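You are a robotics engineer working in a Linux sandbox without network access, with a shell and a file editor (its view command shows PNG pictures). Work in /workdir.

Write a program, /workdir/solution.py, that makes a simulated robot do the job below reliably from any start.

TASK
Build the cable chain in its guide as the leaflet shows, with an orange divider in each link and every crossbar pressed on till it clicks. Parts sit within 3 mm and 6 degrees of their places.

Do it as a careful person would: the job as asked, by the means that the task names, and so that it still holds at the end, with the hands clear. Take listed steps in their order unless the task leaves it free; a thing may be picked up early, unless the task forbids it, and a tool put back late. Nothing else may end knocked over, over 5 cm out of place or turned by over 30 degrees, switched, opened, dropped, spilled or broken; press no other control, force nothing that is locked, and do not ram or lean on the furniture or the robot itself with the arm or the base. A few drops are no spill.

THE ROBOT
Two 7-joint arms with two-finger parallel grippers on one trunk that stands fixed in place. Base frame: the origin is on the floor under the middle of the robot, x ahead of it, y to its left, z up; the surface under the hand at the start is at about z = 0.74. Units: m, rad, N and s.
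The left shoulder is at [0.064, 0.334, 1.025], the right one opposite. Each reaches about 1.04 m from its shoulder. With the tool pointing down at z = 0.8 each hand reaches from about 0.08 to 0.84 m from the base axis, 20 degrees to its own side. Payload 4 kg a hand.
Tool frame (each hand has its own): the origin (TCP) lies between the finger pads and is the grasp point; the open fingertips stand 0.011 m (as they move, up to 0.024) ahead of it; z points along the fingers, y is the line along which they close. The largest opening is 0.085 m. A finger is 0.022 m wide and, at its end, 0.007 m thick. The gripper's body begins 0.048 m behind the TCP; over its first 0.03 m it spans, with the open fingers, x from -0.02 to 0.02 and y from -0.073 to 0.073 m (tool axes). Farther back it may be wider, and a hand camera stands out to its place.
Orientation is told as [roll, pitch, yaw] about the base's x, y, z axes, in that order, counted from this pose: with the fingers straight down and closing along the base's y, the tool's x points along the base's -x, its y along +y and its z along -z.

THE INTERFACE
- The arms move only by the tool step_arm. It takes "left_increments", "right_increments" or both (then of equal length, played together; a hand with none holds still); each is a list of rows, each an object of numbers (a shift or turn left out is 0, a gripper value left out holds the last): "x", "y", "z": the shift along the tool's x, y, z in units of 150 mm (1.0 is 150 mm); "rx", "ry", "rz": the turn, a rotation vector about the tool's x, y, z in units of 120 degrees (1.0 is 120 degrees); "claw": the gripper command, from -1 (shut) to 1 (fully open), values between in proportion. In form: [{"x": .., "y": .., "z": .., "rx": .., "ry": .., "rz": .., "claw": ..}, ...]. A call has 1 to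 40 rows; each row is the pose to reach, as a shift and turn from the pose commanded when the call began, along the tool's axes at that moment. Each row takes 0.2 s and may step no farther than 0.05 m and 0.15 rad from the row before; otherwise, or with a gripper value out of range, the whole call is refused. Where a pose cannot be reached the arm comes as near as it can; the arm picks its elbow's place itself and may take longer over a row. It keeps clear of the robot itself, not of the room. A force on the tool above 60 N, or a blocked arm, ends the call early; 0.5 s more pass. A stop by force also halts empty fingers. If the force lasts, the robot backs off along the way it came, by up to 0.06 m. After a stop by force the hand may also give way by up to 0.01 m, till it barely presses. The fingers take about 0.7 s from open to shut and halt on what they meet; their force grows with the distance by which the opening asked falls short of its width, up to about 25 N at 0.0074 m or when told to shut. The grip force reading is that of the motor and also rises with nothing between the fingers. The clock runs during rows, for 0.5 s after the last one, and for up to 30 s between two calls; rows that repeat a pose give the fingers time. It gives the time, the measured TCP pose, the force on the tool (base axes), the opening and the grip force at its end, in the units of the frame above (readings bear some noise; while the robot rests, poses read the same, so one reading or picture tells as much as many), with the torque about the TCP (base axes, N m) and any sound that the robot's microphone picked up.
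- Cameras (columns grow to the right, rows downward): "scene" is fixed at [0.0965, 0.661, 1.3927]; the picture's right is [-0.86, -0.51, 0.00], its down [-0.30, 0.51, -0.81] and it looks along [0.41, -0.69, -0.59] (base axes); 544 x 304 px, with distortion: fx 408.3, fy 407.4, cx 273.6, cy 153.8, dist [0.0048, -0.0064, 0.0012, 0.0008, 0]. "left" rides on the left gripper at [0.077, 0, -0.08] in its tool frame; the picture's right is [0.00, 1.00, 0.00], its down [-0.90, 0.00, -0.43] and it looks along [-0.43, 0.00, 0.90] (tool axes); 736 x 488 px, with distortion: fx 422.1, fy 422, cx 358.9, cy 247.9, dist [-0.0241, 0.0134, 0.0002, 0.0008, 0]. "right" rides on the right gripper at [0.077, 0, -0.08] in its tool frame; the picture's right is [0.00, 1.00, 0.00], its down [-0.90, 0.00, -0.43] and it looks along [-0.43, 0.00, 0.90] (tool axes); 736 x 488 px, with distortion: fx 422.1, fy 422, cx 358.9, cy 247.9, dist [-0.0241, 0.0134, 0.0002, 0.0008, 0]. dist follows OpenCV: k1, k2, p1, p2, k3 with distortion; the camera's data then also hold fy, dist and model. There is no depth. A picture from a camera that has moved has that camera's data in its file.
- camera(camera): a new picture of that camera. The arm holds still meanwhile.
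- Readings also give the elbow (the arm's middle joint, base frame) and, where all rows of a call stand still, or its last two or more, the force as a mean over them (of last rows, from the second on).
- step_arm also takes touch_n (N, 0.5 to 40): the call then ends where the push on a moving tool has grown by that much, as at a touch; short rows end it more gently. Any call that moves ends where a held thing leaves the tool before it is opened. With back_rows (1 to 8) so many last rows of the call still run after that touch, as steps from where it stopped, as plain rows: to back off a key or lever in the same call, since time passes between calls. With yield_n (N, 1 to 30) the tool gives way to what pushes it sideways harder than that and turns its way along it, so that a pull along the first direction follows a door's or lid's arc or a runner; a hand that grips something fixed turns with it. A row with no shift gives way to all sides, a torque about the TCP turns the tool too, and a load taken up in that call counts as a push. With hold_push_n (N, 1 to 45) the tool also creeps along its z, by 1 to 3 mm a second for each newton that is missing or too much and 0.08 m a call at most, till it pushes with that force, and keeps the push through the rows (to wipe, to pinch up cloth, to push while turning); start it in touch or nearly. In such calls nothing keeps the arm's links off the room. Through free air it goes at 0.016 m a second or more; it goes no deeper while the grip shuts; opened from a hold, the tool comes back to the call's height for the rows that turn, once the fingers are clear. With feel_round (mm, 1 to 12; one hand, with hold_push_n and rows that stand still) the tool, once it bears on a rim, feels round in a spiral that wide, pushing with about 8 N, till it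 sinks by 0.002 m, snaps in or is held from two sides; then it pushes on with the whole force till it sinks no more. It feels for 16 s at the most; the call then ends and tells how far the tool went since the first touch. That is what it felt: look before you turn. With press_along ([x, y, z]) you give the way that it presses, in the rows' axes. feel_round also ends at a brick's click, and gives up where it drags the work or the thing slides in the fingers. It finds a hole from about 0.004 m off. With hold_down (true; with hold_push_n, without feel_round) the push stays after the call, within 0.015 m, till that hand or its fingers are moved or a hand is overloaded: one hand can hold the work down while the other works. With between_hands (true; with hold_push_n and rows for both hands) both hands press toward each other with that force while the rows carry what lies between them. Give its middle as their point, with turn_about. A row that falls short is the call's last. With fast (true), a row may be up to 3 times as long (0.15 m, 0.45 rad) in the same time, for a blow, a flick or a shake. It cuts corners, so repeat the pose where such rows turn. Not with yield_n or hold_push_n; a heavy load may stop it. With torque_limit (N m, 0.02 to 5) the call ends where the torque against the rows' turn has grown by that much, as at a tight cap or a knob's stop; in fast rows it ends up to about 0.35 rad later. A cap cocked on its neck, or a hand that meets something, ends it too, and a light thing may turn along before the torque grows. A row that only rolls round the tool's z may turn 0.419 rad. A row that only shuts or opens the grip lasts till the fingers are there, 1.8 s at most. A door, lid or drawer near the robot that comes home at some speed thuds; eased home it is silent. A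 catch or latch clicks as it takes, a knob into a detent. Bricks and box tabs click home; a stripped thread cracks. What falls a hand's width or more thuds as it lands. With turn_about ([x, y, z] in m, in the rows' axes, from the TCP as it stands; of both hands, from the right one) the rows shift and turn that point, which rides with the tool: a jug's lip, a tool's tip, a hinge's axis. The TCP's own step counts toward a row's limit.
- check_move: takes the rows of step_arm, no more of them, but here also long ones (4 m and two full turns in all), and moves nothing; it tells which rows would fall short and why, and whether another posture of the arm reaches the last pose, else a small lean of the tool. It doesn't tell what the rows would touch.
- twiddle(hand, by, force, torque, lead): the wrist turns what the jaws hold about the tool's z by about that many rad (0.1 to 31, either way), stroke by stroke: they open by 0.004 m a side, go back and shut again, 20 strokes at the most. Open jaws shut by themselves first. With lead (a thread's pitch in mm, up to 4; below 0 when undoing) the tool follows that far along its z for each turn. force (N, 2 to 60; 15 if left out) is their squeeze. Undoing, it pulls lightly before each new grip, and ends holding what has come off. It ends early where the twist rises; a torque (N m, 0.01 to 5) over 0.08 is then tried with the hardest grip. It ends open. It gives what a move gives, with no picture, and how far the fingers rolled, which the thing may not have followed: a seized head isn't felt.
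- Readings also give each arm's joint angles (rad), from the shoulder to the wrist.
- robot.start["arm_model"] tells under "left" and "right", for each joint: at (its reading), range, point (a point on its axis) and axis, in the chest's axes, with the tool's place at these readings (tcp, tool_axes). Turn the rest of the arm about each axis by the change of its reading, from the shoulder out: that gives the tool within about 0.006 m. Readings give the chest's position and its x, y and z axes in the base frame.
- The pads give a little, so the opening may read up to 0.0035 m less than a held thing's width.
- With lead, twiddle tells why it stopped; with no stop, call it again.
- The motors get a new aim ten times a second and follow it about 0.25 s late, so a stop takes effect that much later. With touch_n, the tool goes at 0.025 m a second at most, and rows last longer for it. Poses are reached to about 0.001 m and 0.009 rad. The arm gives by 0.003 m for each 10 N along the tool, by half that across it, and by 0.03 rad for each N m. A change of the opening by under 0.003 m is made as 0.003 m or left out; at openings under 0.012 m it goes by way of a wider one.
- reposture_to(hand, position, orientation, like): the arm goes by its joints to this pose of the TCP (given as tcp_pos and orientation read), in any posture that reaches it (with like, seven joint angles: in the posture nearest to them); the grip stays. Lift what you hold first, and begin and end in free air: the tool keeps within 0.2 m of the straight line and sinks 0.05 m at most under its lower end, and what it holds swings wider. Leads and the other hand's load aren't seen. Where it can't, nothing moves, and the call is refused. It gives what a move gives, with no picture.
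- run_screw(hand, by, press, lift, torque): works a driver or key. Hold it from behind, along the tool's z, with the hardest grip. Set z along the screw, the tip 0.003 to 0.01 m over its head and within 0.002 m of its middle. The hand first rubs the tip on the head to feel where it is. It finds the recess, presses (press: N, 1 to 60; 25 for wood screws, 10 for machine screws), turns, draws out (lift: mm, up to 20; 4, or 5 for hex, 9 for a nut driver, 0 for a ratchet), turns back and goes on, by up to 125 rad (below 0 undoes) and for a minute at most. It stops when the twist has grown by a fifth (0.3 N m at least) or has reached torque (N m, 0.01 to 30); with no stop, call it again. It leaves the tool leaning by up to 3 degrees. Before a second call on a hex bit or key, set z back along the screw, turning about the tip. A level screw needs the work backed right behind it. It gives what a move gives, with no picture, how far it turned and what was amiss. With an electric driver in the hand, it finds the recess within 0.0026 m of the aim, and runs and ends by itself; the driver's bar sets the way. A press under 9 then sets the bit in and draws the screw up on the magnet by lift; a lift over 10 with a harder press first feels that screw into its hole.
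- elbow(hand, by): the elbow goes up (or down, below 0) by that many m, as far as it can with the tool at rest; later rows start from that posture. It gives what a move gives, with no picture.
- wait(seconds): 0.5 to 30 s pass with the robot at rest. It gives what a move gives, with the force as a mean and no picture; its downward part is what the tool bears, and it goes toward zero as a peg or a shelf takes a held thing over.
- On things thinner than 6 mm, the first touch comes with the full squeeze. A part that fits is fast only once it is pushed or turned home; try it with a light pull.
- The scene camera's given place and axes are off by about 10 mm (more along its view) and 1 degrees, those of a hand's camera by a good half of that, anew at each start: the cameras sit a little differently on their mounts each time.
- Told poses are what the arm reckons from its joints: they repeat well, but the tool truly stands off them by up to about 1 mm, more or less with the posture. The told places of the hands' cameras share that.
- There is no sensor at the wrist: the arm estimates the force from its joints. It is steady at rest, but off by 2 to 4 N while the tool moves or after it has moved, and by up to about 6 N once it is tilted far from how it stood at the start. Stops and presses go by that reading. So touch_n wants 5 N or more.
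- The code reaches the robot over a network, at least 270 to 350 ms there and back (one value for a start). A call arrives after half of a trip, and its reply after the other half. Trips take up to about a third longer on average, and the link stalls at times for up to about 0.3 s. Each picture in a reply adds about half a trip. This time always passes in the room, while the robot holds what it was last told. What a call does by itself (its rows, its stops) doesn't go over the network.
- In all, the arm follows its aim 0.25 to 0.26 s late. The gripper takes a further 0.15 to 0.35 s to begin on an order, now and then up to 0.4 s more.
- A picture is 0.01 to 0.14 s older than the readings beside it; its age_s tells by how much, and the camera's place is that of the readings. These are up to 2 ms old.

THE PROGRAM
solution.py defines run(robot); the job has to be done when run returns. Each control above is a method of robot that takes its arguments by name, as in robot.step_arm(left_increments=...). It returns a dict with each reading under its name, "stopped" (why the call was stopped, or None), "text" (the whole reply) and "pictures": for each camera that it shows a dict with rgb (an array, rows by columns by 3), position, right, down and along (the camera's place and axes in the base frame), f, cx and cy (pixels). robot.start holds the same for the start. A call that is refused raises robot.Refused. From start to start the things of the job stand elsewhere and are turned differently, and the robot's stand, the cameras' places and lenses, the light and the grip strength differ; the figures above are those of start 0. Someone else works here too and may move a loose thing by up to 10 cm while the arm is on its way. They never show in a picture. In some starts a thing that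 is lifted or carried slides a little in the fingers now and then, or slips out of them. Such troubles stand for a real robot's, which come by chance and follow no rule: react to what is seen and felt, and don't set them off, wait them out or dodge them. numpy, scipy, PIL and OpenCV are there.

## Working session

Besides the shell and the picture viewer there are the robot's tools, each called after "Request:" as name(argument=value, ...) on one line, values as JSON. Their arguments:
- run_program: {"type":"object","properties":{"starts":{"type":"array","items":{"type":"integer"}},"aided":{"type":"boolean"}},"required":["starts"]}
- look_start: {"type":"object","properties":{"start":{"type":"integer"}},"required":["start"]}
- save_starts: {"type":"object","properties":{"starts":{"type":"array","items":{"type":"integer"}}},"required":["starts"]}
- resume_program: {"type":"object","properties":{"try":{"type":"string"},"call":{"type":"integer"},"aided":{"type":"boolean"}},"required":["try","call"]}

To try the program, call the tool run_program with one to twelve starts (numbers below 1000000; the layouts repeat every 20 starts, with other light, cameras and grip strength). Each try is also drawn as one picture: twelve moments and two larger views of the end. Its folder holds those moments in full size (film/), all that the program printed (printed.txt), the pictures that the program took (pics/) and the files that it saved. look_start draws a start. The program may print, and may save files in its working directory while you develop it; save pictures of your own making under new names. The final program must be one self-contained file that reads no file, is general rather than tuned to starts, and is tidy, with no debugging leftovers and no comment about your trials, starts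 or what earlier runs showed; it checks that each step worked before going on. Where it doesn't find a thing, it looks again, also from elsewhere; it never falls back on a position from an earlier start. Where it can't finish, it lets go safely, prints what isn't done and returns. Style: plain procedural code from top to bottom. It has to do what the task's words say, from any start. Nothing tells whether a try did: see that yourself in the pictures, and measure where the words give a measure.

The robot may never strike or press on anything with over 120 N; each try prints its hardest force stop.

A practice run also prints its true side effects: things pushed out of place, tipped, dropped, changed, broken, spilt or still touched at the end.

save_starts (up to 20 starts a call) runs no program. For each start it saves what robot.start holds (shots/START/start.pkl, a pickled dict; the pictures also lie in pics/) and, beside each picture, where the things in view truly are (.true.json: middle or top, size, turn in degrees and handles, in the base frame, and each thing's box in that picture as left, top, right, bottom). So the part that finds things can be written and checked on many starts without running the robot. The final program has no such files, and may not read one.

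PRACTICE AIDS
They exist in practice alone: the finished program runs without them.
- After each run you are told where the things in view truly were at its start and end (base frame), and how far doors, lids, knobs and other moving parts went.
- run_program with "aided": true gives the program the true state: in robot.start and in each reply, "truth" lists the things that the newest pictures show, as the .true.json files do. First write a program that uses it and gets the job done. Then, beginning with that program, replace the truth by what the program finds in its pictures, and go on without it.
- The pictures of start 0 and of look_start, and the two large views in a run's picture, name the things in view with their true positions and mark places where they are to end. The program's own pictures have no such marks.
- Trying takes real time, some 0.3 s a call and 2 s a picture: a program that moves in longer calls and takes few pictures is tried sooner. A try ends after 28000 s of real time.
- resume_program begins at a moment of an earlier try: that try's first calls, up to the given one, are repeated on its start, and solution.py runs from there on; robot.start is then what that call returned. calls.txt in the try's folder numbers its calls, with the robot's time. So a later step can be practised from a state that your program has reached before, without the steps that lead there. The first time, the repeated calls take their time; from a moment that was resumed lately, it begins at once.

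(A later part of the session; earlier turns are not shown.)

```bash
cd /workdir && cat src/a_geom.py src/b_shape.py src/c_see.py
```

```text
"""Builds the cable chain: five links, the end bracket, five dividers, five crossbars.

Poses are 4x4 matrices. Shapes are written in millimetres, all else is in metres.
"""
from itertools import product

import cv2
import numpy as np
from scipy import fft
from scipy.spatial import ConvexHull, cKDTree
from scipy.spatial.transform import Rotation

inv = np.linalg.inv
norm = np.linalg.norm
HANDS = ("left", "right")
TABLE = 0.740
WIDEST = 0.085
TOOL_DOWN = np.diag([-1.0, 1.0, -1.0, 1.0])
MOUNT = np.array([[0, -0.903, -0.4296, 0.077], [1, 0, 0, 0], [0, -0.4296, 0.903, -0.0804], [0, 0, 0, 1]])
EDGE = 0.03
CORNERS = np.array(list(product((0, 1), (2, 3), (4, 5))))
CELL = 0.0025
MAP_X, MAP_Y = (0.2, 1.099), (-0.65, 0.469)
LAYERS = (0.002, 0.013, 0.035, 0.265)
ON_TABLE = [0.01, 0.01, 1e-4, 2e-4, 2e-4, 0.1]


# ---------------------------------------------------------------- poses

def frame(shift=(0, 0, 0), turn=(0, 0, 0)):
    T = np.eye(4)
    T[:3, :3] = cv2.Rodrigues(np.array(turn, float))[0]
    T[:3, 3] = shift
    return T


def flat(x, y, z, yaw):
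    return frame((x, y, z), (0, 0, yaw))


def tool_at(x, y, z, yaw=0.0, lean=0.0):
    """Tool pose; yaw is where the camera looks, lean swings the fingers that way."""
    return flat(x, y, z, yaw) @ frame(turn=(0, -lean, 0)) @ TOOL_DOWN


def raised(T, by):
    return frame((0, 0, by)) @ T


def at_height(T, z):
    return raised(T, z - T[2, 3])


def turn_of(R):
    return Rotation.from_matrix(R[:3, :3]).as_rotvec()


def tilt_of(T):
    return np.arccos(np.clip(T[2, 2], -1, 1))


def wrap(angle):
    return (angle + np.pi) % (2 * np.pi) - np.pi


def place(T, points):
    return points @ T[:3, :3].T + T[:3, 3]


def apart(A, B):
    """Distance and angle between two poses."""
    return norm(A[:3, 3] - B[:3, 3]), norm(turn_of(A[:3, :3].T @ B[:3, :3]))


def between(A, B, step, turn):
    """Poses from A (left out) to B in steps no longer than given."""
    distance, angle = apart(A, B)
    count = max(1, int(np.ceil(max(distance / step, angle / turn))))
    w = turn_of(A[:3, :3].T @ B[:3, :3])
    poses = []
    for s in np.arange(1, count + 1) / count:
        T = A @ frame(turn=w * s)
        T[:3, 3] = A[:3, 3] + (B[:3, 3] - A[:3, 3]) * s
        poses.append(T)
    return poses


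def heading(T):
    """Yaw of a tool pose, told by its closing axis."""
    return np.arctan2(-T[0, 1], T[1, 1])


def swing(A, B, long_way=False):
    """Tool poses from A (left out) to B that turn about the vertical the short or the long way round."""
    yaw = wrap(heading(B) - heading(A))
    if long_way:
        yaw -= np.copysign(2 * np.pi, yaw)
    rest = turn_of((flat(0, 0, 0, yaw) @ A)[:3, :3].T @ B[:3, :3])
    shift = B[:3, 3] - A[:3, 3]
    count = int(max(norm(shift) / 0.04, (abs(yaw) + norm(rest)) / 0.14)) + 1
    poses = []
    for s in np.arange(1, count + 1) / count:
        T = flat(0, 0, 0, yaw * s) @ A @ frame(turn=rest * s)
        T[:3, 3] = A[:3, 3] + shift * s
        poses.append(T)
    return poses


# ---------------------------------------------------------------- shapes

def box(x0, x1, y0, y1, z0, z1):
    return [(x, y, z) for x in (x0, x1) for y in (y0, y1) for z in (z0, z1)]


def plate(profile, y0, y1):
    return [(x, y, z) for x, z in profile for y in (y0, y1)]


def rail(profile, x0, x1):
    return [(x, y, z) for y, z in profile for x in (x0, x1)]


def pairs(*solids):
    return [s for solid in solids for s in (solid, [(x, -y, z) for x, y, z in solid])]


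def hook_plates(slot, back):
    """Both side plates with a slot open downward at x = slot, reaching back to x = back."""
    a, b = slot - 4.2, slot + 4.2
    nose = [(a, 5), (a - 3.2, 0), (a - 6, 0), (a - 10.5, 7), (a - 11.8, 17), (a - 10.5, 27),
            (a - 5.1, 33.4), (a, 33.4)]
    body = [(b, 5), (b + 3, 0), (back, 0), (back, 33.4), (b, 33.4)]
    return pairs(plate(nose, 26, 29), box(a, b, 26, 29, 21, 33.4), plate(body, 26, 29))


def pin_plates(pin, back, z):
    """Both inner plates with their pins at x = pin, standing at height z."""
    side = [(back, 0), (pin + 10.3, 0), (pin + 14, 5), (pin + 16, 17), (pin + 14, 29),
            (pin + 10.3, 34), (back, 34)]
    stud = [(pin + 3.5 * np.cos(a), 17 + 3.5 * np.sin(a)) for a in np.arange(16) * np.pi / 8]
    solids = pairs(plate(side, 22.5, 25.5), plate(stud, 25.5, 28.5))
    return [[(x, y, h + z) for x, y, h in solid] for solid in solids]


def faces_of(solids):
    return [np.unique(ConvexHull(np.array(s) / 1000).equations.round(7), axis=0) for s in solids]


def make_shape(solids, step=0.002):
    """Faces, points along the sharp edges and points over the surface of a union of convex solids."""
    faces, points, ways, skin = faces_of(solids), [], [], []
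    for solid in solids:
        corners = np.array(solid) / 1000
        hull = ConvexHull(corners)
        for i, triangle in enumerate(hull.simplices):
            for k, other in enumerate(hull.neighbors[i]):
                if other > i and hull.equations[i, :3] @ hull.equations[other, :3] < 0.9:
                    a, b = corners[np.delete(triangle, k)]
                    count = int(norm(b - a) / step)
                    points += [a + (b - a) * (n + 0.5) / count for n in range(count)]
                    ways += [(b - a) / norm(b - a)] * count
            a, b, c = corners[triangle]
            count = int(max(norm(b - a), norm(c - a)) / step) + 1
            u, v = np.mgrid[:count + 1, :count + 1].reshape(2, -1, 1) / count
            skin.append((a + u * (b - a) + v * (c - a))[(u + v).ravel() < 1.001])
    points, ways, skin = np.array(points), np.array(ways), np.vstack(skin)
    across = np.cross(ways, [0.31, 0.57, 0.76])
    across /= norm(across, axis=1)[:, None]
    angles = (np.arange(36) * np.pi / 18 + 0.01)[:, None, None]
    ring = points + 1e-4 * (np.cos(angles) * across + np.sin(angles) * np.cross(ways, across))
    filled = np.any([(ring @ F[:, :3].T + F[:, 3]).max(-1) < 1e-6 for F in faces], axis=0).mean(0)
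    once = np.sort(np.unique((points / 3e-4).round(), axis=0, return_index=True)[1])
    sharp = once[(filled[once] < 0.44) | ((filled[once] > 0.6) & (filled[once] < 0.9))]
    skin = skin[np.unique((skin / (1.5 * step)).round(), axis=0, return_index=True)[1]]
    corners = np.vstack(solids) / 1000
    return {"faces": faces, "points": points[sharp], "ways": ways[sharp], "skin": skin, "step": step,
            "solids": [np.array(solid) / 1000 for solid in solids], "hull": corners[ConvexHull(corners).vertices],
            "middle": skin.mean(0), "low": corners.min(0), "high": corners.max(0),
            "radius": norm(corners, axis=1).max()}


def line_shape(lines, step=0.001):
    """A shape that is known only by some edges."""
    points, ways = [], []
    for a, b in np.array(lines) / 1000:
        count = int(norm(b - a) / step)
        points += [a + (b - a) * (n + 0.5) / count for n in range(count)]
        ways += [(b - a) / norm(b - a)] * count
    return {"points": np.array(points), "ways": np.array(ways), "step": step}


PAD_LINES = [[(-10.97, 42.73, -22), (-10.98, 42.77, 5)], [(-7, 42.7, 10.44), (6, 42.7, 10.45)],
             [(10.98, 44.22, -25), (10.94, 44.27, 5)], [(10.97, 49.36, -25), (10.93, 49.39, 5)],
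             [(10.8, 44.5, 7.45), (10.8, 48.6, 7.45)], [(11.15, 45, -27.17), (11.15, 48.7, -27.17)]]
DIVIDER = [(-10, 0), (10, 0), (10, 27.5), (8.5, 29), (-8.5, 29), (-10, 27.5)]
SHAPES = {
    "link": make_shape(
        pin_plates(28, -10.2, 0) + hook_plates(-28, -10.2)
        + pairs(box(-10.2, 9.9, 25.5, 29, 0, 34),
                rail([(2.4, 3.8), (5.3, 3.8), (5.3, 12), (3.45, 12), (2.4, 10)], 14.4, 41.5))
        + [box(14.4, 41.5, -22.5, 22.5, 0, 3.8), box(14.4, 16.9, -2.4, 2.4, 3.8, 12),
           box(39, 41.5, -2.4, 2.4, 3.8, 12)]),
    "end bracket": make_shape(
        hook_plates(-22, -4) + [box(-4, 1, -29, 29, 0, 34), box(1, 38, -29, 29, 0, 3)]),
    "divider": make_shape([plate(DIVIDER, -2, 2)], 0.001),
    "divider ends": dict(make_shape([plate(DIVIDER, -2, 2)], 0.001), **line_shape(
        4 * [[(x, -1.01, z), (x, 1.01, z)] for x, z in DIVIDER]
        + pairs([(10, 2, 0), (10, 2, 6)], [(-10, 2, 0), (-10, 2, 6)]))),
    "crossbar": make_shape(
        [box(-9, 9, -29, 29, 10, 14)]
        + pairs(rail([(17.7, 0), (20, 0), (22.2, 4), (22.2, 10), (17.7, 10)], -8, 8)), 0.0015),
    "guide": make_shape(
        pin_plates(0, -18.5, 4) + pairs(rail([(30, 4), (34, 4), (34, 11), (32, 11), (30, 7.5)], -50, 360))
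        + [box(-28, -18.5, -29, 29, 4, 38), box(-50, 360, -34, 34, 0, 4)]),
    "rack": make_shape(
        [box(-20, 20, -100, 100, 0, 8)]
        + [box(-20, 20, 42 * k + y, 42 * k + y + 5.7, 8, 16) for k in range(-2, 3) for y in (-8.5, 2.8)]),
    "pads": dict(line_shape(pairs(*PAD_LINES)), faces=[]),
    "leaflet": make_shape([rail([(0, 0), (0.9, 0), (148.9, 265), (148, 265)], -210, 210)], 0.006),
}


def thing(kind, pose):
    return {"kind": kind, "shape": SHAPES[kind], "pose": pose, "built": False}


def middle_of(item):
    return place(item["pose"], item["shape"]["middle"])


def foot(shape, pose):
    """Height of the shape's lowest point."""
    return place(pose, shape["hull"])[:, 2].min()


def on_table(shape, turned, x, y):
    """The pose that is turned like the given one and touches the table, with the shape's middle over x, y."""
    pose = frame((x, y, 0) - place(turned, shape["middle"])) @ turned
    return raised(pose, TABLE - foot(shape, pose))


def settled(shape, pose):
    """The pose turned the way in which the shape comes to rest when it is let go on the table."""
    ways = np.array([(0, 0, 0)] + [(np.cos(a), np.sin(a), 0) for a in np.radians(np.arange(360))])
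    for step in (0.02, 0.005, 0.001):
        ups = Rotation.from_rotvec(step * ways).as_matrix()[:, 2]
        while best := (ups @ pose[:3, :3] @ (shape["hull"] - shape["middle"]).T).min(1).argmax():
            pose = frame(turn=step * ways[best]) @ pose
    return pose


def tip_ahead(opening):
    """How far the fingertips stand ahead of the TCP."""
    return np.sqrt(0.057 ** 2 - (opening / 2 - 0.0058) ** 2) - 0.0333 + 0.0002


def gripper_boxes(opening):
    """Boxes round the gripper in the tool frame, pads first, as rows of x0 x1 y0 y1 z0 z1."""
    w, tip = 500 * opening, 1000 * tip_ahead(opening)
    finger = [(-11, 11, w, w + 6.5, tip - 37.5, tip), (-7.5, 7.5, w + 6.5, w + 12, tip - 37.5, tip - 6),
              (-15, 15, w - 8, w + 31, -50, tip - 37.5)]
    sides = [b for x0, x1, y0, y1, z0, z1 in finger
             for b in ((x0, x1, y0, y1, z0, z1), (x0, x1, -y1, -y0, z0, z1))]
    half = max(w + 31, 68)
    body = [(-20, 20, -half, half, -95, -45), (-56, 99, -45, 45, -125, -80), (-45, 84, -46, 46, -185, -125)]
    return np.array(sides + body) / 1000


# ---------------------------------------------------------------- pictures

def make_view(picture, opening, mount):
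    """A picture with its camera, its colours relative to the table's and its edge field."""
    told = np.eye(4)
    axes = np.array([picture["right"], picture["down"], picture["along"]]).T
    told[:3, :3] = Rotation.from_matrix(axes).as_matrix()
    told[:3, 3] = picture["position"]
    view = {key: picture[key] for key in ("f", "fy", "cx", "cy", "dist")}
    view.update(tool=told @ inv(MOUNT), camera=told @ inv(MOUNT) @ mount)
    view["fingers"] = faces_of([box(*b) for b in 1000 * gripper_boxes(opening)[:6]])
    rgb = cv2.GaussianBlur(np.asarray(picture["rgb"], np.float32), (0, 0), 0.6)
    few = rgb[::4, ::4].reshape(-1, 3)
    green = (few[:, 1] + 20) / (few[:, 0] + few[:, 2] + 40)
    view["colour"] = rgb / np.maximum(np.median(few[green > np.percentile(green, 80)], axis=0), 5)
    view["image"] = np.sqrt(view["colour"] + 0.05).astype(np.float32)
    view["edges"] = edge_field(view["image"])
    view["clear"] = np.ones(rgb.shape[:2], np.float32)
    for b in gripper_boxes(opening)[:6]:
        corners = to_pixels(view, place(inv(mount), np.array(box(*b))))
        cv2.fillConvexPoly(view["clear"], cv2.convexHull(corners.astype(np.int32)), 0)
    view["clear"] = cv2.erode(view["clear"], np.ones((11, 11)))
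    return view


def in_orange(view):
    """The view with nothing left in it but how orange each pixel is."""
    colour = view["colour"] + 0.01
    image = np.dstack([0.12 * np.clip(colour[..., 0] / colour[..., 2] - 1.9, 0, 0.8)] * 3).astype(np.float32)
    return dict(view, image=image, edges=edge_field(image))


def edge_field(image):
    """Per pixel, the edge's strength (0 to 1) times cos and sin of twice its normal's angle."""
    gx = cv2.Sobel(image, cv2.CV_32F, 1, 0, scale=1 / 8)
    gy = cv2.Sobel(image, cv2.CV_32F, 0, 1, scale=1 / 8)
    xx, yy, xy = (gx * gx).sum(-1), (gy * gy).sum(-1), (gx * gy).sum(-1)
    return np.dstack([xx - yy, 2 * xy]) / (xx + yy + EDGE ** 2)[..., None]


def to_pixels(view, Q):
    z = np.maximum(Q[..., 2], 1e-3)
    x, y = Q[..., 0] / z, Q[..., 1] / z
    k1, k2, p1, p2, k3 = view["dist"]
    r = np.minimum(x * x + y * y, 2)
    gain = 1 + r * (k1 + r * (k2 + r * k3))
    return np.stack([view["f"] * (x * gain + 2 * p1 * x * y + p2 * (r + 2 * x * x)) + view["cx"],
                     view["fy"] * (y * gain + p1 * (r + 2 * y * y) + 2 * p2 * x * y) + view["cy"]], -1)


def in_picture(view, uv, rim=5):
    return ((uv > rim) & (uv < np.array(view["image"].shape[1::-1]) - 1 - rim)).all(-1)


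def sample(image, uv, how=cv2.INTER_LINEAR):
    return cv2.remap(image, uv.astype(np.float32), None, how, borderMode=cv2.BORDER_REPLICATE)


def hidden(faces, eye, points, grow=-3e-5):
    """Which points lie behind one of the solids as seen from the eye."""
    out = np.zeros(len(points), bool)
    for F in faces:
        rate = (points - eye) @ F[:, :3].T
        share = (grow - F[:, :3] @ eye - F[:, 3]) / np.where(np.abs(rate) < 1e-12, 1e-12, rate)
        out |= np.where(rate < 0, share, 0).max(1) < np.where(rate >= 0, share, 1).min(1).clip(None, 1)
    return out


def in_sight(view, item, points, others):
    """Indices of the item's points that the picture shows."""
    eye, world = view["camera"][:3, 3], place(item["pose"], points)
    shown = np.flatnonzero(in_picture(view, to_pixels(view, place(inv(view["camera"]), world))))
    screens = [(item["shape"]["faces"], item["pose"], -3e-5)]
    if item["kind"] not in ("pads", "divider ends"):
        screens.append((view["fingers"], view["tool"], 5e-4))
    screens += [(o["shape"]["faces"], o["pose"], -3e-5) for o in others if o is not item
                and apart(o["pose"], item["pose"])[0] < o["shape"]["radius"] + item["shape"]["radius"] + 0.04]
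    for faces, pose, grow in screens:
        if len(shown):
            back = inv(pose)
            shown = shown[~hidden(faces, place(back, eye), place(back, world[shown]), grow)]
    return shown


def outline(view, item, others):
    """Points and directions of the item's edges in the picture, a few pixels apart."""
    shape, local = item["shape"], inv(view["camera"]) @ item["pose"]
    stride = max(1, int(3.5 * norm(local[:3, 3]) / view["f"] / shape["step"] + 0.5))
    points, ways = shape["points"][::stride], shape["ways"][::stride]
    rays = points - inv(local)[:3, 3]
    sideways = np.abs((rays * ways).sum(1)) < 0.96 * norm(rays, axis=1)
    points, ways = points[sideways], ways[sideways]
    shown = in_sight(view, item, points, others)
    return points[shown], ways[shown]


def project(view, poses, points, ways):
    """Pixels and unit normals of edge points, for one pose or a stack of them."""
    local = inv(view["camera"]) @ poses
    turned = np.swapaxes(local[..., :3, :3], -1, -2)
    Q = points @ turned + local[..., None, :3, 3]
    uv = to_pixels(view, Q)
    along = to_pixels(view, Q + 1e-3 * ways @ turned) - uv
    return uv, along[..., ::-1] * [1, -1] / (norm(along, axis=-1, keepdims=True) + 1e-9)


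def edge_scores(views, item, poses, others=(), blur=0.7):
    """For each pose, how well the pictures' edges bear the item out, and how many points tell."""
    total, count = np.zeros(len(poses)), 0
    for view in views:
        points, ways = outline(view, item, others)
        if len(points) >= 8:
            uv, n = project(view, poses, points, ways)
            field = sample(cv2.GaussianBlur(view["edges"], (0, 0), blur), uv)
            agree = field[..., 0] * (n[..., 0] ** 2 - n[..., 1] ** 2) + field[..., 1] * 2 * n[..., 0] * n[..., 1]
            total += (agree * in_picture(view, uv, 0)).sum(1)
            count += len(points)
    return total / max(count, 1), count


def nearest_edges(view, uv, normals, reach):
    """Offsets along the normals to the likeliest edge within reach (pixels), and weights for them."""
    steps = np.arange(-reach - 1, reach + 1.01, 0.25)
    line = uv[:, None] + steps[:, None] * normals[:, None]
    along = (normals[:, ::-1] * [1, -1])[:, None]
    profile = sum(sample(view["image"], line + k * along, cv2.INTER_CUBIC) for k in (-1.5, 0, 1.5)) / 3
    slope, steps = norm(profile[:, 4:] - profile[:, :-4], axis=-1), steps[3:-3]
    before, peak, after = slope[:, :-2], slope[:, 1:-1], slope[:, 2:]
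    merit = ((peak >= before) & (peak > after)) * np.sqrt(peak) * np.exp(-0.5 * (steps / (0.6 * reach)) ** 2)
    best = np.arange(len(uv)), merit.argmax(1)
    bend = np.minimum(before[best] - 2 * peak[best] + after[best], -1e-9)
    offsets = steps[best[1]] + 0.125 * np.clip((before[best] - after[best]) / bend, -1, 1)
    return offsets, np.clip(peak[best] / EDGE - 0.4, 0, 1) * (merit[best] > 0)


def fit(views, item, slack, others=(), reaches=(4, 3, 2, 2), axes=None):
    """Moves the item on to its edges; slack is the doubt in its pose, along and about the axes (or its own)."""
    first = item["pose"]
    T = np.eye(4) if axes is None else inv(axes) @ first
    twist = np.block([[T[:3, :3], np.cross(T[:3, 3], T[:3, :3].T).T], [np.zeros((3, 3)), T[:3, :3]]])
    prior = twist.T @ np.diag(1 / np.array(slack) ** 2) @ twist
    seen = [(view, *outline(view, item, others)) for view in views]
    for reach in np.repeat(reaches, 2):
        off = inv(first) @ item["pose"]
        H, g = prior.copy(), -prior @ np.r_[off[:3, 3], turn_of(off)]
        for view, points, ways in seen:
            if len(points) >= 8:
                uv, normals = project(view, item["pose"], points, ways)
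                misfit, weights = nearest_edges(view, uv, normals, reach)
                weights = weights / (1 + (misfit / (0.3 * reach)) ** 2)
                local = inv(view["camera"]) @ item["pose"]
                Q = place(local, points)
                slopes = np.c_[normals, -(normals * Q[:, :2]).sum(1) / Q[:, 2]] * view["f"] / Q[:, 2:]
                slopes = np.c_[slopes @ local[:3, :3], np.cross(points, slopes @ local[:3, :3])]
                H += (slopes.T * weights) @ slopes
                g += (slopes.T * weights) @ misfit
        change = np.linalg.solve(H, g)
        item["pose"] = item["pose"] @ frame(change[:3], change[3:])


def pose_grid(*spans):
    """Small poses on a grid; each span is (axis 0 to 5, half width, step)."""
    axes = [np.arange(-round(half / step), round(half / step) + 1) * step for _, half, step in spans]
    values = np.zeros((int(np.prod([len(a) for a in axes])), 6))
    values[:, [span[0] for span in spans]] = np.stack(np.meshgrid(*axes), -1).reshape(len(values), -1)
    poses = np.tile(np.eye(4), (len(values), 1, 1))
    poses[:, :3, :3] = Rotation.from_rotvec(values[:, 3:]).as_matrix()
    poses[:, :3, 3] = values[:, :3]
    return poses


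def search(views, item, spans, blur, others=()):
    """Moves the item to the pose of a grid round it that the edges bear out best."""
    poses = item["pose"] @ pose_grid(*spans)
    item["pose"] = poses[edge_scores(views, item, poses, others, blur)[0].argmax()]


def support(views, item, others=()):
    """How well the pictures show the item where it is thought to be, from 0 to 1."""
    score, count = edge_scores(views, item, item["pose"][None], others)
    return score[0] * min(1.0, count / 30)


def corner_shift(shape, A, B):
    """How far the corners of the shape's box lie apart between two poses."""
    corners = np.c_[shape["low"], shape["high"]].ravel()[CORNERS]
    return norm(place(A, corners) - place(B, corners), axis=1)


def distinct(shape, poses, count, by):
    """The first so many of the poses that differ by more than the given distance."""
    chosen = []
    for pose in poses:
        if len(chosen) < count and all(corner_shift(shape, pose, other).max() > by for other in chosen):
            chosen.append(pose)
    return chosen


def locate(views, item, poses, slack, others=(), blur=2, axes=None):
    """Fits the item from its own pose and from the likeliest of the given ones; keeps the best and rates it."""
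    likeliest = poses[np.argsort(-edge_scores(views, item, poses, others, blur)[0])[:150]]
    rated = []
    for pose in distinct(item["shape"], [item["pose"], *likeliest], 5, 0.002):
        trial = thing(item["kind"], pose)
        fit(views, trial, slack, others, axes=axes)
        moved = corner_shift(item["shape"], trial["pose"], item["pose"]).mean()
        rated.append((support(views, trial, others) - 3 * moved - 0.03 * bool(rated), trial["pose"]))
    score, item["pose"] = max(rated, key=lambda pair: pair[0])
    return score


def true_mount(views):
    """Where the camera truly sits in the tool frame, told by the open finger pads in its pictures."""
    views = [dict(view, camera=MOUNT, tool=np.eye(4)) for view in views]
    pads = thing("pads", np.eye(4))
    search(views[:3], pads, [(0, 0.018, 0.002), (1, 0.014, 0.002), (2, 0.028, 0.002)], 5)
    search(views[:3], pads, [(axis, 0.0024, 0.0004) for axis in range(3)], 1.5)
    fit(views, pads, [0.01] * 6, reaches=(5, 4, 3, 3))
    return inv(pads["pose"]) @ MOUNT


# ---------------------------------------------------------------- finding things

# kind: yaws to try (from, to, step, in degrees) and the least support that counts
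FINDING = {"guide": (-135, -45, 1, 0.4), "leaflet": (-135, -45, 1, 0.45), "rack": (0, 180, 1.5, 0.33),
           "link": (0, 360, 4, 0.34), "end bracket": (0, 360, 4, 0.38), "crossbar": (0, 180, 5, 0.48)}


def map_points(z):
    x, y = np.meshgrid(np.arange(*MAP_X, CELL), np.arange(*MAP_Y, CELL))
    return np.dstack([x, y, np.full_like(x, TABLE + z)])


def laid_out(view, z):
    """Pixels of the map's points at a height over the table, and which of them the picture shows."""
    uv = to_pixels(view, place(inv(view["camera"]), map_points(z)))
    return uv, in_picture(view, uv) & (sample(view["clear"], uv) > 0.99)


def edge_maps(views):
    """For each of some heights, the spectrum of the mean edge field of the pictures laid out on that plane."""
    maps = []
    for z in LAYERS:
        total, count = 0, 0.3
        for view in views:
            uv, shown = laid_out(view, z)
            fine = edge_field(sample(view["image"], cv2.resize(uv, None, fx=2, fy=2)))
            total = total + cv2.resize(fine, shown.shape[::-1], interpolation=cv2.INTER_AREA) * shown[..., None]
            count = count + shown
        maps.append(fft.fft2(((total[..., 0] + 1j * total[..., 1]) / count).astype(np.complex64)))
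    return maps


def guesses(maps, kind, yaws, count, nearest):
    """The poses on the table, beyond x = nearest, at which the kind's level edges match the maps best."""
    shape = SHAPES[kind]
    points, ways = shape["points"], shape["ways"]
    eyes = [np.array([np.cos(a), np.sin(a), 2.0]) for a in np.arange(8) * np.pi / 4 + 0.3]
    weights = np.mean([~hidden(shape["faces"], eye, points) for eye in eyes], axis=0) * (np.abs(ways[:, 2]) < 0.1)
    middle = (shape["low"] + shape["high"]) / 2 * [1, 1, 0]
    spots = (points - middle) @ [1, 1j, 0] / CELL
    normals = -(ways @ [1, 1j, 0]) ** 2 * weights
    best, best_yaw = np.zeros(maps[0].shape), np.zeros(maps[0].shape)
    for yaw in yaws:
        turned, spectrum = spots * np.exp(1j * yaw), 0
        for z, layer in zip(LAYERS, maps):
            near = np.abs(points[:, 2] - z) < 0.004
            if near.any():
                stamp = np.zeros(layer.shape, np.complex64)
                where = np.rint(turned.imag[near]).astype(int), np.rint(turned.real[near]).astype(int)
                np.add.at(stamp, where, normals[near] * np.exp(2j * yaw))
                spectrum = spectrum + layer * fft.fft2(stamp).conj()
        score = fft.ifft2(spectrum).real
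        best_yaw[score > best] = yaw
        best = np.maximum(best, score)
    best[:, np.arange(*MAP_X, CELL) < nearest] = 0
    peaks = np.argwhere(best == cv2.dilate(best, np.ones((5, 5))))
    peaks = peaks[np.argsort(-best[tuple(peaks.T)])[:count]]
    return [flat(MAP_X[0] + CELL * j, MAP_Y[0] + CELL * i, TABLE, best_yaw[i, j]) @ frame(-middle)
            for i, j in peaks]


def looks_right(views, item, others=()):
    """Whether the item's surface has the colour of its kind in the pictures."""
    skin = item["shape"]["skin"][::len(item["shape"]["skin"]) // 300 + 1]
    found = [np.ones((1, 3))]
    for view in views:
        points = place(inv(view["camera"]) @ item["pose"], skin[in_sight(view, item, skin, others)])
        if len(points):
            found.append(sample(view["colour"], to_pixels(view, points)[None])[0])
    red, green, blue = np.median(np.vstack(found), axis=0)
    return {"link": green < 0.75 and red < 1.5 * green, "crossbar": green > 0.6 and blue > 1.19 * green,
            "end bracket": red < 1.4 * green, "rack": red > 1.35 * green, "divider": red > 2.3 * blue,
            "guide": green > 1, "leaflet": green > 1}[item["kind"]]


def overlap(one, other):
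    """Whether two things would take up the same room."""
    if apart(one["pose"], other["pose"])[0] > one["shape"]["radius"] + other["shape"]["radius"]:
        return False
    for a, b in ((one, other), (other, one)):
        local = place(inv(b["pose"]) @ a["pose"], a["shape"]["skin"])
        if ((local > b["shape"]["low"] + 0.002) & (local < b["shape"]["high"] - 0.002)).all(1).mean() > 0.15:
            return True
    return False


def find(views, maps, kind, count, known, nearest):
    """Up to so many things of a kind that stand on the table, clear of the known ones."""
    first, last, step, least = FINDING[kind]
    rated = []
    for pose in guesses(maps, kind, np.radians(np.arange(first, last, step)), 2 * count + 8, nearest):
        item = thing(kind, pose)
        if not any(overlap(item, other) for other in known):
            if kind == "leaflet":
                search(views, item, [(0, 0.024, 0.004), (1, 0.01, 0.002), (5, 0.02, 0.01)], 1.5)
            fit(views, item, ON_TABLE, known, reaches=(4, 3, 2))
            if looks_right(views, item, known):
                rated.append((support(views, item, known), item))
    found = []
    for score, item in sorted(rated, key=lambda pair: -pair[0]):
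        if score > least and len(found) < count and not any(overlap(item, other) for other in found):
            found.append(item)
    return found


def table_bounds(views):
    """The table's near edge (x) and the wall that ends it on the right (y), from where its green ends."""
    green, count = 0, 0
    for view in views:
        uv, shown = laid_out(view, 0)
        colour = sample(cv2.blur(view["colour"], (3, 3)), uv)
        green = green + shown * (colour[..., 0] + colour[..., 2] < 2.22 * colour[..., 1])
        count = count + shown
    table = green > 0.5 * count
    x, y = np.arange(*MAP_X, CELL), np.arange(*MAP_Y, CELL)
    near = x[np.argmax(table[np.abs(y) < 0.35].mean(0) > 0.5)]
    rows = table[:, (x > near) & (x < near + 0.3)].mean(1) > 0.5
    return near, y[np.argmax(rows)]
```

```bash
cd /workdir && cat src/c_stray.py src/d_arm.py src/e_move.py
```

```text
# ---------------------------------------------------------------- finding parts that lie anyhow

# kind: the kinds whose colour can be taken for its own
ALIKE = {"link": ("link", "end bracket", "leaflet"), "end bracket": ("link", "guide", "crossbar", "leaflet"),
         "divider": ("divider", "rack", "leaflet"), "crossbar": ("crossbar", "leaflet")}
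SQUARE = Rotation.create_group("O").as_matrix()


def has_colour(colour, kind):
    red, green, blue = np.moveaxis(colour + 0.01, -1, 0)
    grey = (red + blue > 2.17 * green) & (red < 1.45 * green)
    return {"link": grey & (green < 0.7), "end bracket": grey & (green > 0.4), "divider": red > 2.3 * blue,
            "crossbar": grey & (green > 0.6) & (blue > 0.99 * red)}[kind]


def with_evidence(view, kind, known):
    """The view with, per pixel, 1 where only a missing part of the kind fits, -1 where none can be, else 0."""
    evidence = np.where(has_colour(view["colour"], kind), 1, -1).astype(np.float32)
    unlike, alike = np.zeros((2, *evidence.shape), np.uint8)
    for item in known:
        for solid in item["shape"]["solids"]:
            corners = place(inv(view["camera"]) @ item["pose"], solid)
            if corners[:, 2].min() > 0.01:
                cv2.fillConvexPoly(alike if item["kind"] in ALIKE[kind] else unlike,
                                   cv2.convexHull(to_pixels(view, corners).astype(np.int32)), 1)
    evidence[unlike > 0] = evidence[unlike > 0].clip(-0.2)
    evidence[cv2.dilate(alike, np.ones((5, 5))) > 0] = 0
    return dict(view, evidence=cv2.GaussianBlur(evidence, (0, 0), 1.5))


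def votes(views, points):
    """The mean evidence for a table of points, over the pictures that show them."""
    total, count = 0, 0.7
    for view in views:
        uv = to_pixels(view, place(inv(view["camera"]), points))
        shown = in_picture(view, uv) * sample(view["clear"], uv)
        total, count = total + shown * sample(view["evidence"], uv), count + shown
    return total / count


def likely_spots(views, kind, edge, wall):
    """The places on the table where most of the kind's colour is not accounted for."""
    spots = map_points(0)
    x, y = spots[..., 0], spots[..., 1]
    mass = np.max([votes(views, map_points(z)) for z in (0.003, 0.012, 0.024, 0.04)], axis=0)
    mass = (mass - 0.15).clip(0) * (x > edge + 0.005) * (x < 0.97) * (y > wall + 0.005) * (y < 0.44)
    mass = cv2.GaussianBlur(mass, (0, 0), 0.4 * SHAPES[kind]["radius"] / CELL)
    peaks = np.argwhere((mass == cv2.dilate(mass, np.ones((21, 21)))) & (mass > 0.01))
    return [spots[i, j] for i, j in peaks[np.argsort(-mass[tuple(peaks.T)])[:6]]]


def jiggled(shape, poses, shift, turn, random):
    """The poses moved at random about the shape's middle; none sinks into the table."""
    moved = poses.copy()
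    moved[:, :3, :3] = Rotation.from_rotvec(random.normal(0, turn, (len(poses), 3))).as_matrix() @ poses[:, :3, :3]
    moved[:, :3, 3] += (poses - moved)[:, :3, :3] @ shape["middle"] + random.normal(0, shift, (len(poses), 3))
    moved[:, 2, 3] = np.maximum(moved[:, 2, 3], TABLE - (moved[:, 2, :3] @ shape["hull"].T).min(1))
    return moved


def colour_merit(views, shape, poses):
    """How well the evidence covers the shape at each pose; lower poses are likelier."""
    skin = shape["skin"][::len(shape["skin"]) // 120]
    points = skin @ np.swapaxes(poses[:, :3, :3], 1, 2) + poses[:, None, :3, 3]
    return votes(views, points).mean(1) - 3 * (points[..., 2].mean(1) - TABLE)


def colour_guesses(views, shape, spot, free, random):
    """Poses near the spot that fit the evidence: any if free is 1, those flat on the table if it is 0."""
    shift, turn = np.array([1, 1, free]), np.array([free, free, 1])
    poses = np.tile(frame(spot - (0, 0, 0.1)), (960, 1, 1))
    poses[:, :3, :3] = np.tile(SQUARE, (40, 1, 1))
    poses[:, :3, 3] -= poses[:, :3, :3] @ shape["middle"]
    poses = jiggled(shape, poses, 0.2 * shape["radius"] * shift, turn, random)
    merits = colour_merit(views, shape, poses)
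    for size in np.geomspace(1, 0.1, 40):
        trials = jiggled(shape, poses, 0.006 * size * shift, 0.25 * size * turn, random)
        tried = colour_merit(views, shape, trials)
        poses[tried > merits], merits = trials[tried > merits], np.maximum(tried, merits)
    return distinct(shape, poses[np.argsort(-merits)], 16 if free else 8, 0.2 * shape["radius"])


def pose_anyhow(views, kind, spot, known):
    """How well the pictures bear out a part of the kind near the spot, however it lies, and that part."""
    shape, random, rated = SHAPES[kind], np.random.default_rng(0), []
    views = [view for view in views if in_picture(view, to_pixels(view, place(inv(view["camera"]), spot)), 30)]
    for pose in [T for free in (0, 1) if views for T in colour_guesses(views, shape, spot, free, random)]:
        item = thing(kind, pose)
        for size, blur in ((1, 2.5), (0.5, 1.5)):
            trials = jiggled(shape, np.tile(item["pose"], (600, 1, 1)), 0.002 * size, 0.07 * size, random)
            trials[0] = item["pose"]
            item["pose"] = trials[edge_scores(views, item, trials, known, blur)[0].argmax()]
        fit(views, item, [0.004] * 3 + [0.1] * 3, known, reaches=(3, 2, 2))
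        merit = colour_merit(views, shape, item["pose"][None])[0]
        rated.append((support(views, item, known) + 0.3 * (merit - 0.4), item))
    score, item = max(rated, key=lambda pair: pair[0], default=(0, thing(kind, frame(spot))))
    rest = on_table(shape, settled(shape, item["pose"]), *middle_of(item)[:2])
    if corner_shift(shape, rest, item["pose"]).max() < 0.003:
        item["pose"] = rest
    return score, item


def chamfer_up(views, item, others):
    """Turns a divider's pose end for end if the pictures show its chamfered corners at the other end."""
    flipped = item["pose"] @ frame((0, 0, 0.029), (np.pi, 0, 0))
    tips = np.array([(x, y, z) for z in (0.0004, 0.0286) for x in (-0.0096, 0.0096) for y in (-0.002, 0.002)])
    lead = 0
    for view in map(in_orange, views):
        scores = []
        for pose in (item["pose"], flipped):
            trial = thing("divider", pose)
            fit([view], trial, [0.002] * 3 + [0.03] * 3, others, reaches=(4, 3, 2))
            scores.append(support([view], trial, others))
        lead += scores[0] - scores[1]
    if lead < 0:
        item["pose"] = flipped


# ---------------------------------------------------------------- arm model

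def read_arm(start, hand):
    model = start["arm_model"][hand]
    chest = np.eye(4)
    chest[:3, :3] = np.array(start["chest axes"]).T
    chest[:3, 3] = start["chest position"]
    tool = np.eye(4)
    tool[:3, :3] = Rotation.from_matrix(np.array(model["tool_axes"]).T).as_matrix()
    tool[:3, 3] = model["tcp"]
    axes = np.array(model["axis"]) @ chest[:3, :3].T
    return {"at": np.array(model["at"]), "range": np.array(model["range"]),
            "axes": axes / norm(axes, axis=1)[:, None],
            "points": place(chest, np.array(model["point"])), "tool": chest @ tool}


def forward(arm, joints):
    """Tool pose, Jacobian and joint places for the given joint angles."""
    R, t = np.eye(3), np.zeros(3)
    axes, points = np.empty((7, 3)), np.empty((7, 3))
    for i, angle in enumerate(joints - arm["at"]):
        axes[i] = R @ arm["axes"][i]
        points[i] = R @ arm["points"][i] + t
        R = R @ cv2.Rodrigues(arm["axes"][i] * angle)[0]
        t = points[i] - R @ arm["points"][i]
    T = np.eye(4)
    T[:3] = R @ arm["tool"][:3]
    T[:3, 3] += t
    return T, np.vstack([np.cross(axes, T[:3, 3] - points).T, axes.T]), points


def solve_joints(arm, joints, goal):
    """Nearest joint angles that put the tool at a close-by goal, or None."""
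    for _ in range(6):
        T, J, _ = forward(arm, joints)
        error = np.r_[goal[:3, 3] - T[:3, 3], cv2.Rodrigues(goal[:3, :3] @ T[:3, :3].T)[0].ravel()]
        if norm(error) < 5e-4:
            return joints
        joints = joints + J.T @ np.linalg.solve(J @ J.T + 1e-6 * np.eye(6), error)
    return None


def swivelled(arm, joints, by):
    """The posture with the same tool pose and the elbow swung so far round the shoulder-wrist line."""
    goal, _, points = forward(arm, joints)
    line = (points[5] - points[1]) / norm(points[5] - points[1])
    count = int(abs(by) / 0.04) + 1
    for _ in range(count):
        _, J, points = forward(arm, joints)
        free = np.linalg.svd(J)[2][-1]
        side = np.cross(line, points[3] - points[1])
        rate = (forward(arm, joints + 1e-3 * free)[2][3] - points[3]) @ side / (side @ side) / 1e-3
        joints = solve_joints(arm, joints + free * by / count / rate, goal)
        if joints is None:
            return None
    return joints


# ---------------------------------------------------------------- moving

class Trouble(Exception):
    """A step did not go as planned."""


def reading(cell, hand, name):
    return cell["reply"][f"{hand}_{name}"]


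def joints_of(cell, hand):
    return np.array(reading(cell, hand, "joint angles"))


def measured(cell, hand):
    T = np.eye(4)
    T[:3, :3] = Rotation.from_euler("xyz", reading(cell, hand, "orientation")).as_matrix()
    T[:3, 3] = reading(cell, hand, "tcp_pos")
    return T @ TOOL_DOWN


def command(cell, name, **arguments):
    """Calls one of the robot's controls and keeps its reply; gives why it was stopped, if it was."""
    try:
        cell["reply"] = getattr(cell["robot"], name)(**arguments)
    except cell["robot"].Refused as refusal:
        raise Trouble(f"a move was refused: {refusal}")
    cell["clicks"] += "snap" in str(cell["reply"].get("heard"))
    return cell["reply"]["stopped"]


def send(cell, hand, poses, opening=None, **options):
    """Plays the poses as rows and keeps track of the pose that the arm is left aiming at."""
    begin = cell["aim"][hand]
    rows = []
    for T in poses:
        local = inv(begin) @ T
        values = np.r_[local[:3, 3] / 0.15, turn_of(local) / np.radians(120)]
        rows.append(dict(zip(("x", "y", "z", "rx", "ry", "rz"), values.tolist())))
        if opening is not None:
            rows[-1]["claw"] = 2 * opening / WIDEST - 1
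    stopped = command(cell, "step_arm", **{f"{hand}_increments": rows}, **options)
    now, aim = measured(cell, hand), poses[-1].copy()
    if stopped and "row's line" in stopped:
        line = aim[:3, 3] - begin[:3, 3]
        aim[:3, 3] = begin[:3, 3] + line * ((now[:3, 3] - begin[:3, 3]) @ line / max(line @ line, 1e-12))
    elif stopped:
        aim = now
    cell["aim"][hand] = aim
    return stopped


def travel(cell, hand, poses, opening=None):
    """Follows poses through free air."""
    for first in range(0, len(poses), 18):
        piece = poses[first:first + 18]
        if first + 18 >= len(poses):
            piece = piece + piece[-1:]
        stopped = send(cell, hand, piece, opening)
        if stopped:
            raise Trouble(f"the {hand} arm was stopped: {stopped}")
    if apart(measured(cell, hand), poses[-1])[0] > 0.008:
        cell["aim"][hand] = measured(cell, hand)
        raise Trouble(f"the {hand} arm fell short")


def set_posture(cell, hand, goal, joints):
    orientation = Rotation.from_matrix((goal @ TOOL_DOWN)[:3, :3]).as_euler("xyz")
    stopped = command(cell, "reposture_to", hand=hand, position=goal[:3, 3].tolist(),
                      orientation=orientation.tolist(), like=joints.tolist())
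    cell["aim"][hand] = measured(cell, hand) if stopped else goal
    if stopped:
        raise Trouble(f"the {hand} arm was stopped: {stopped}")
```

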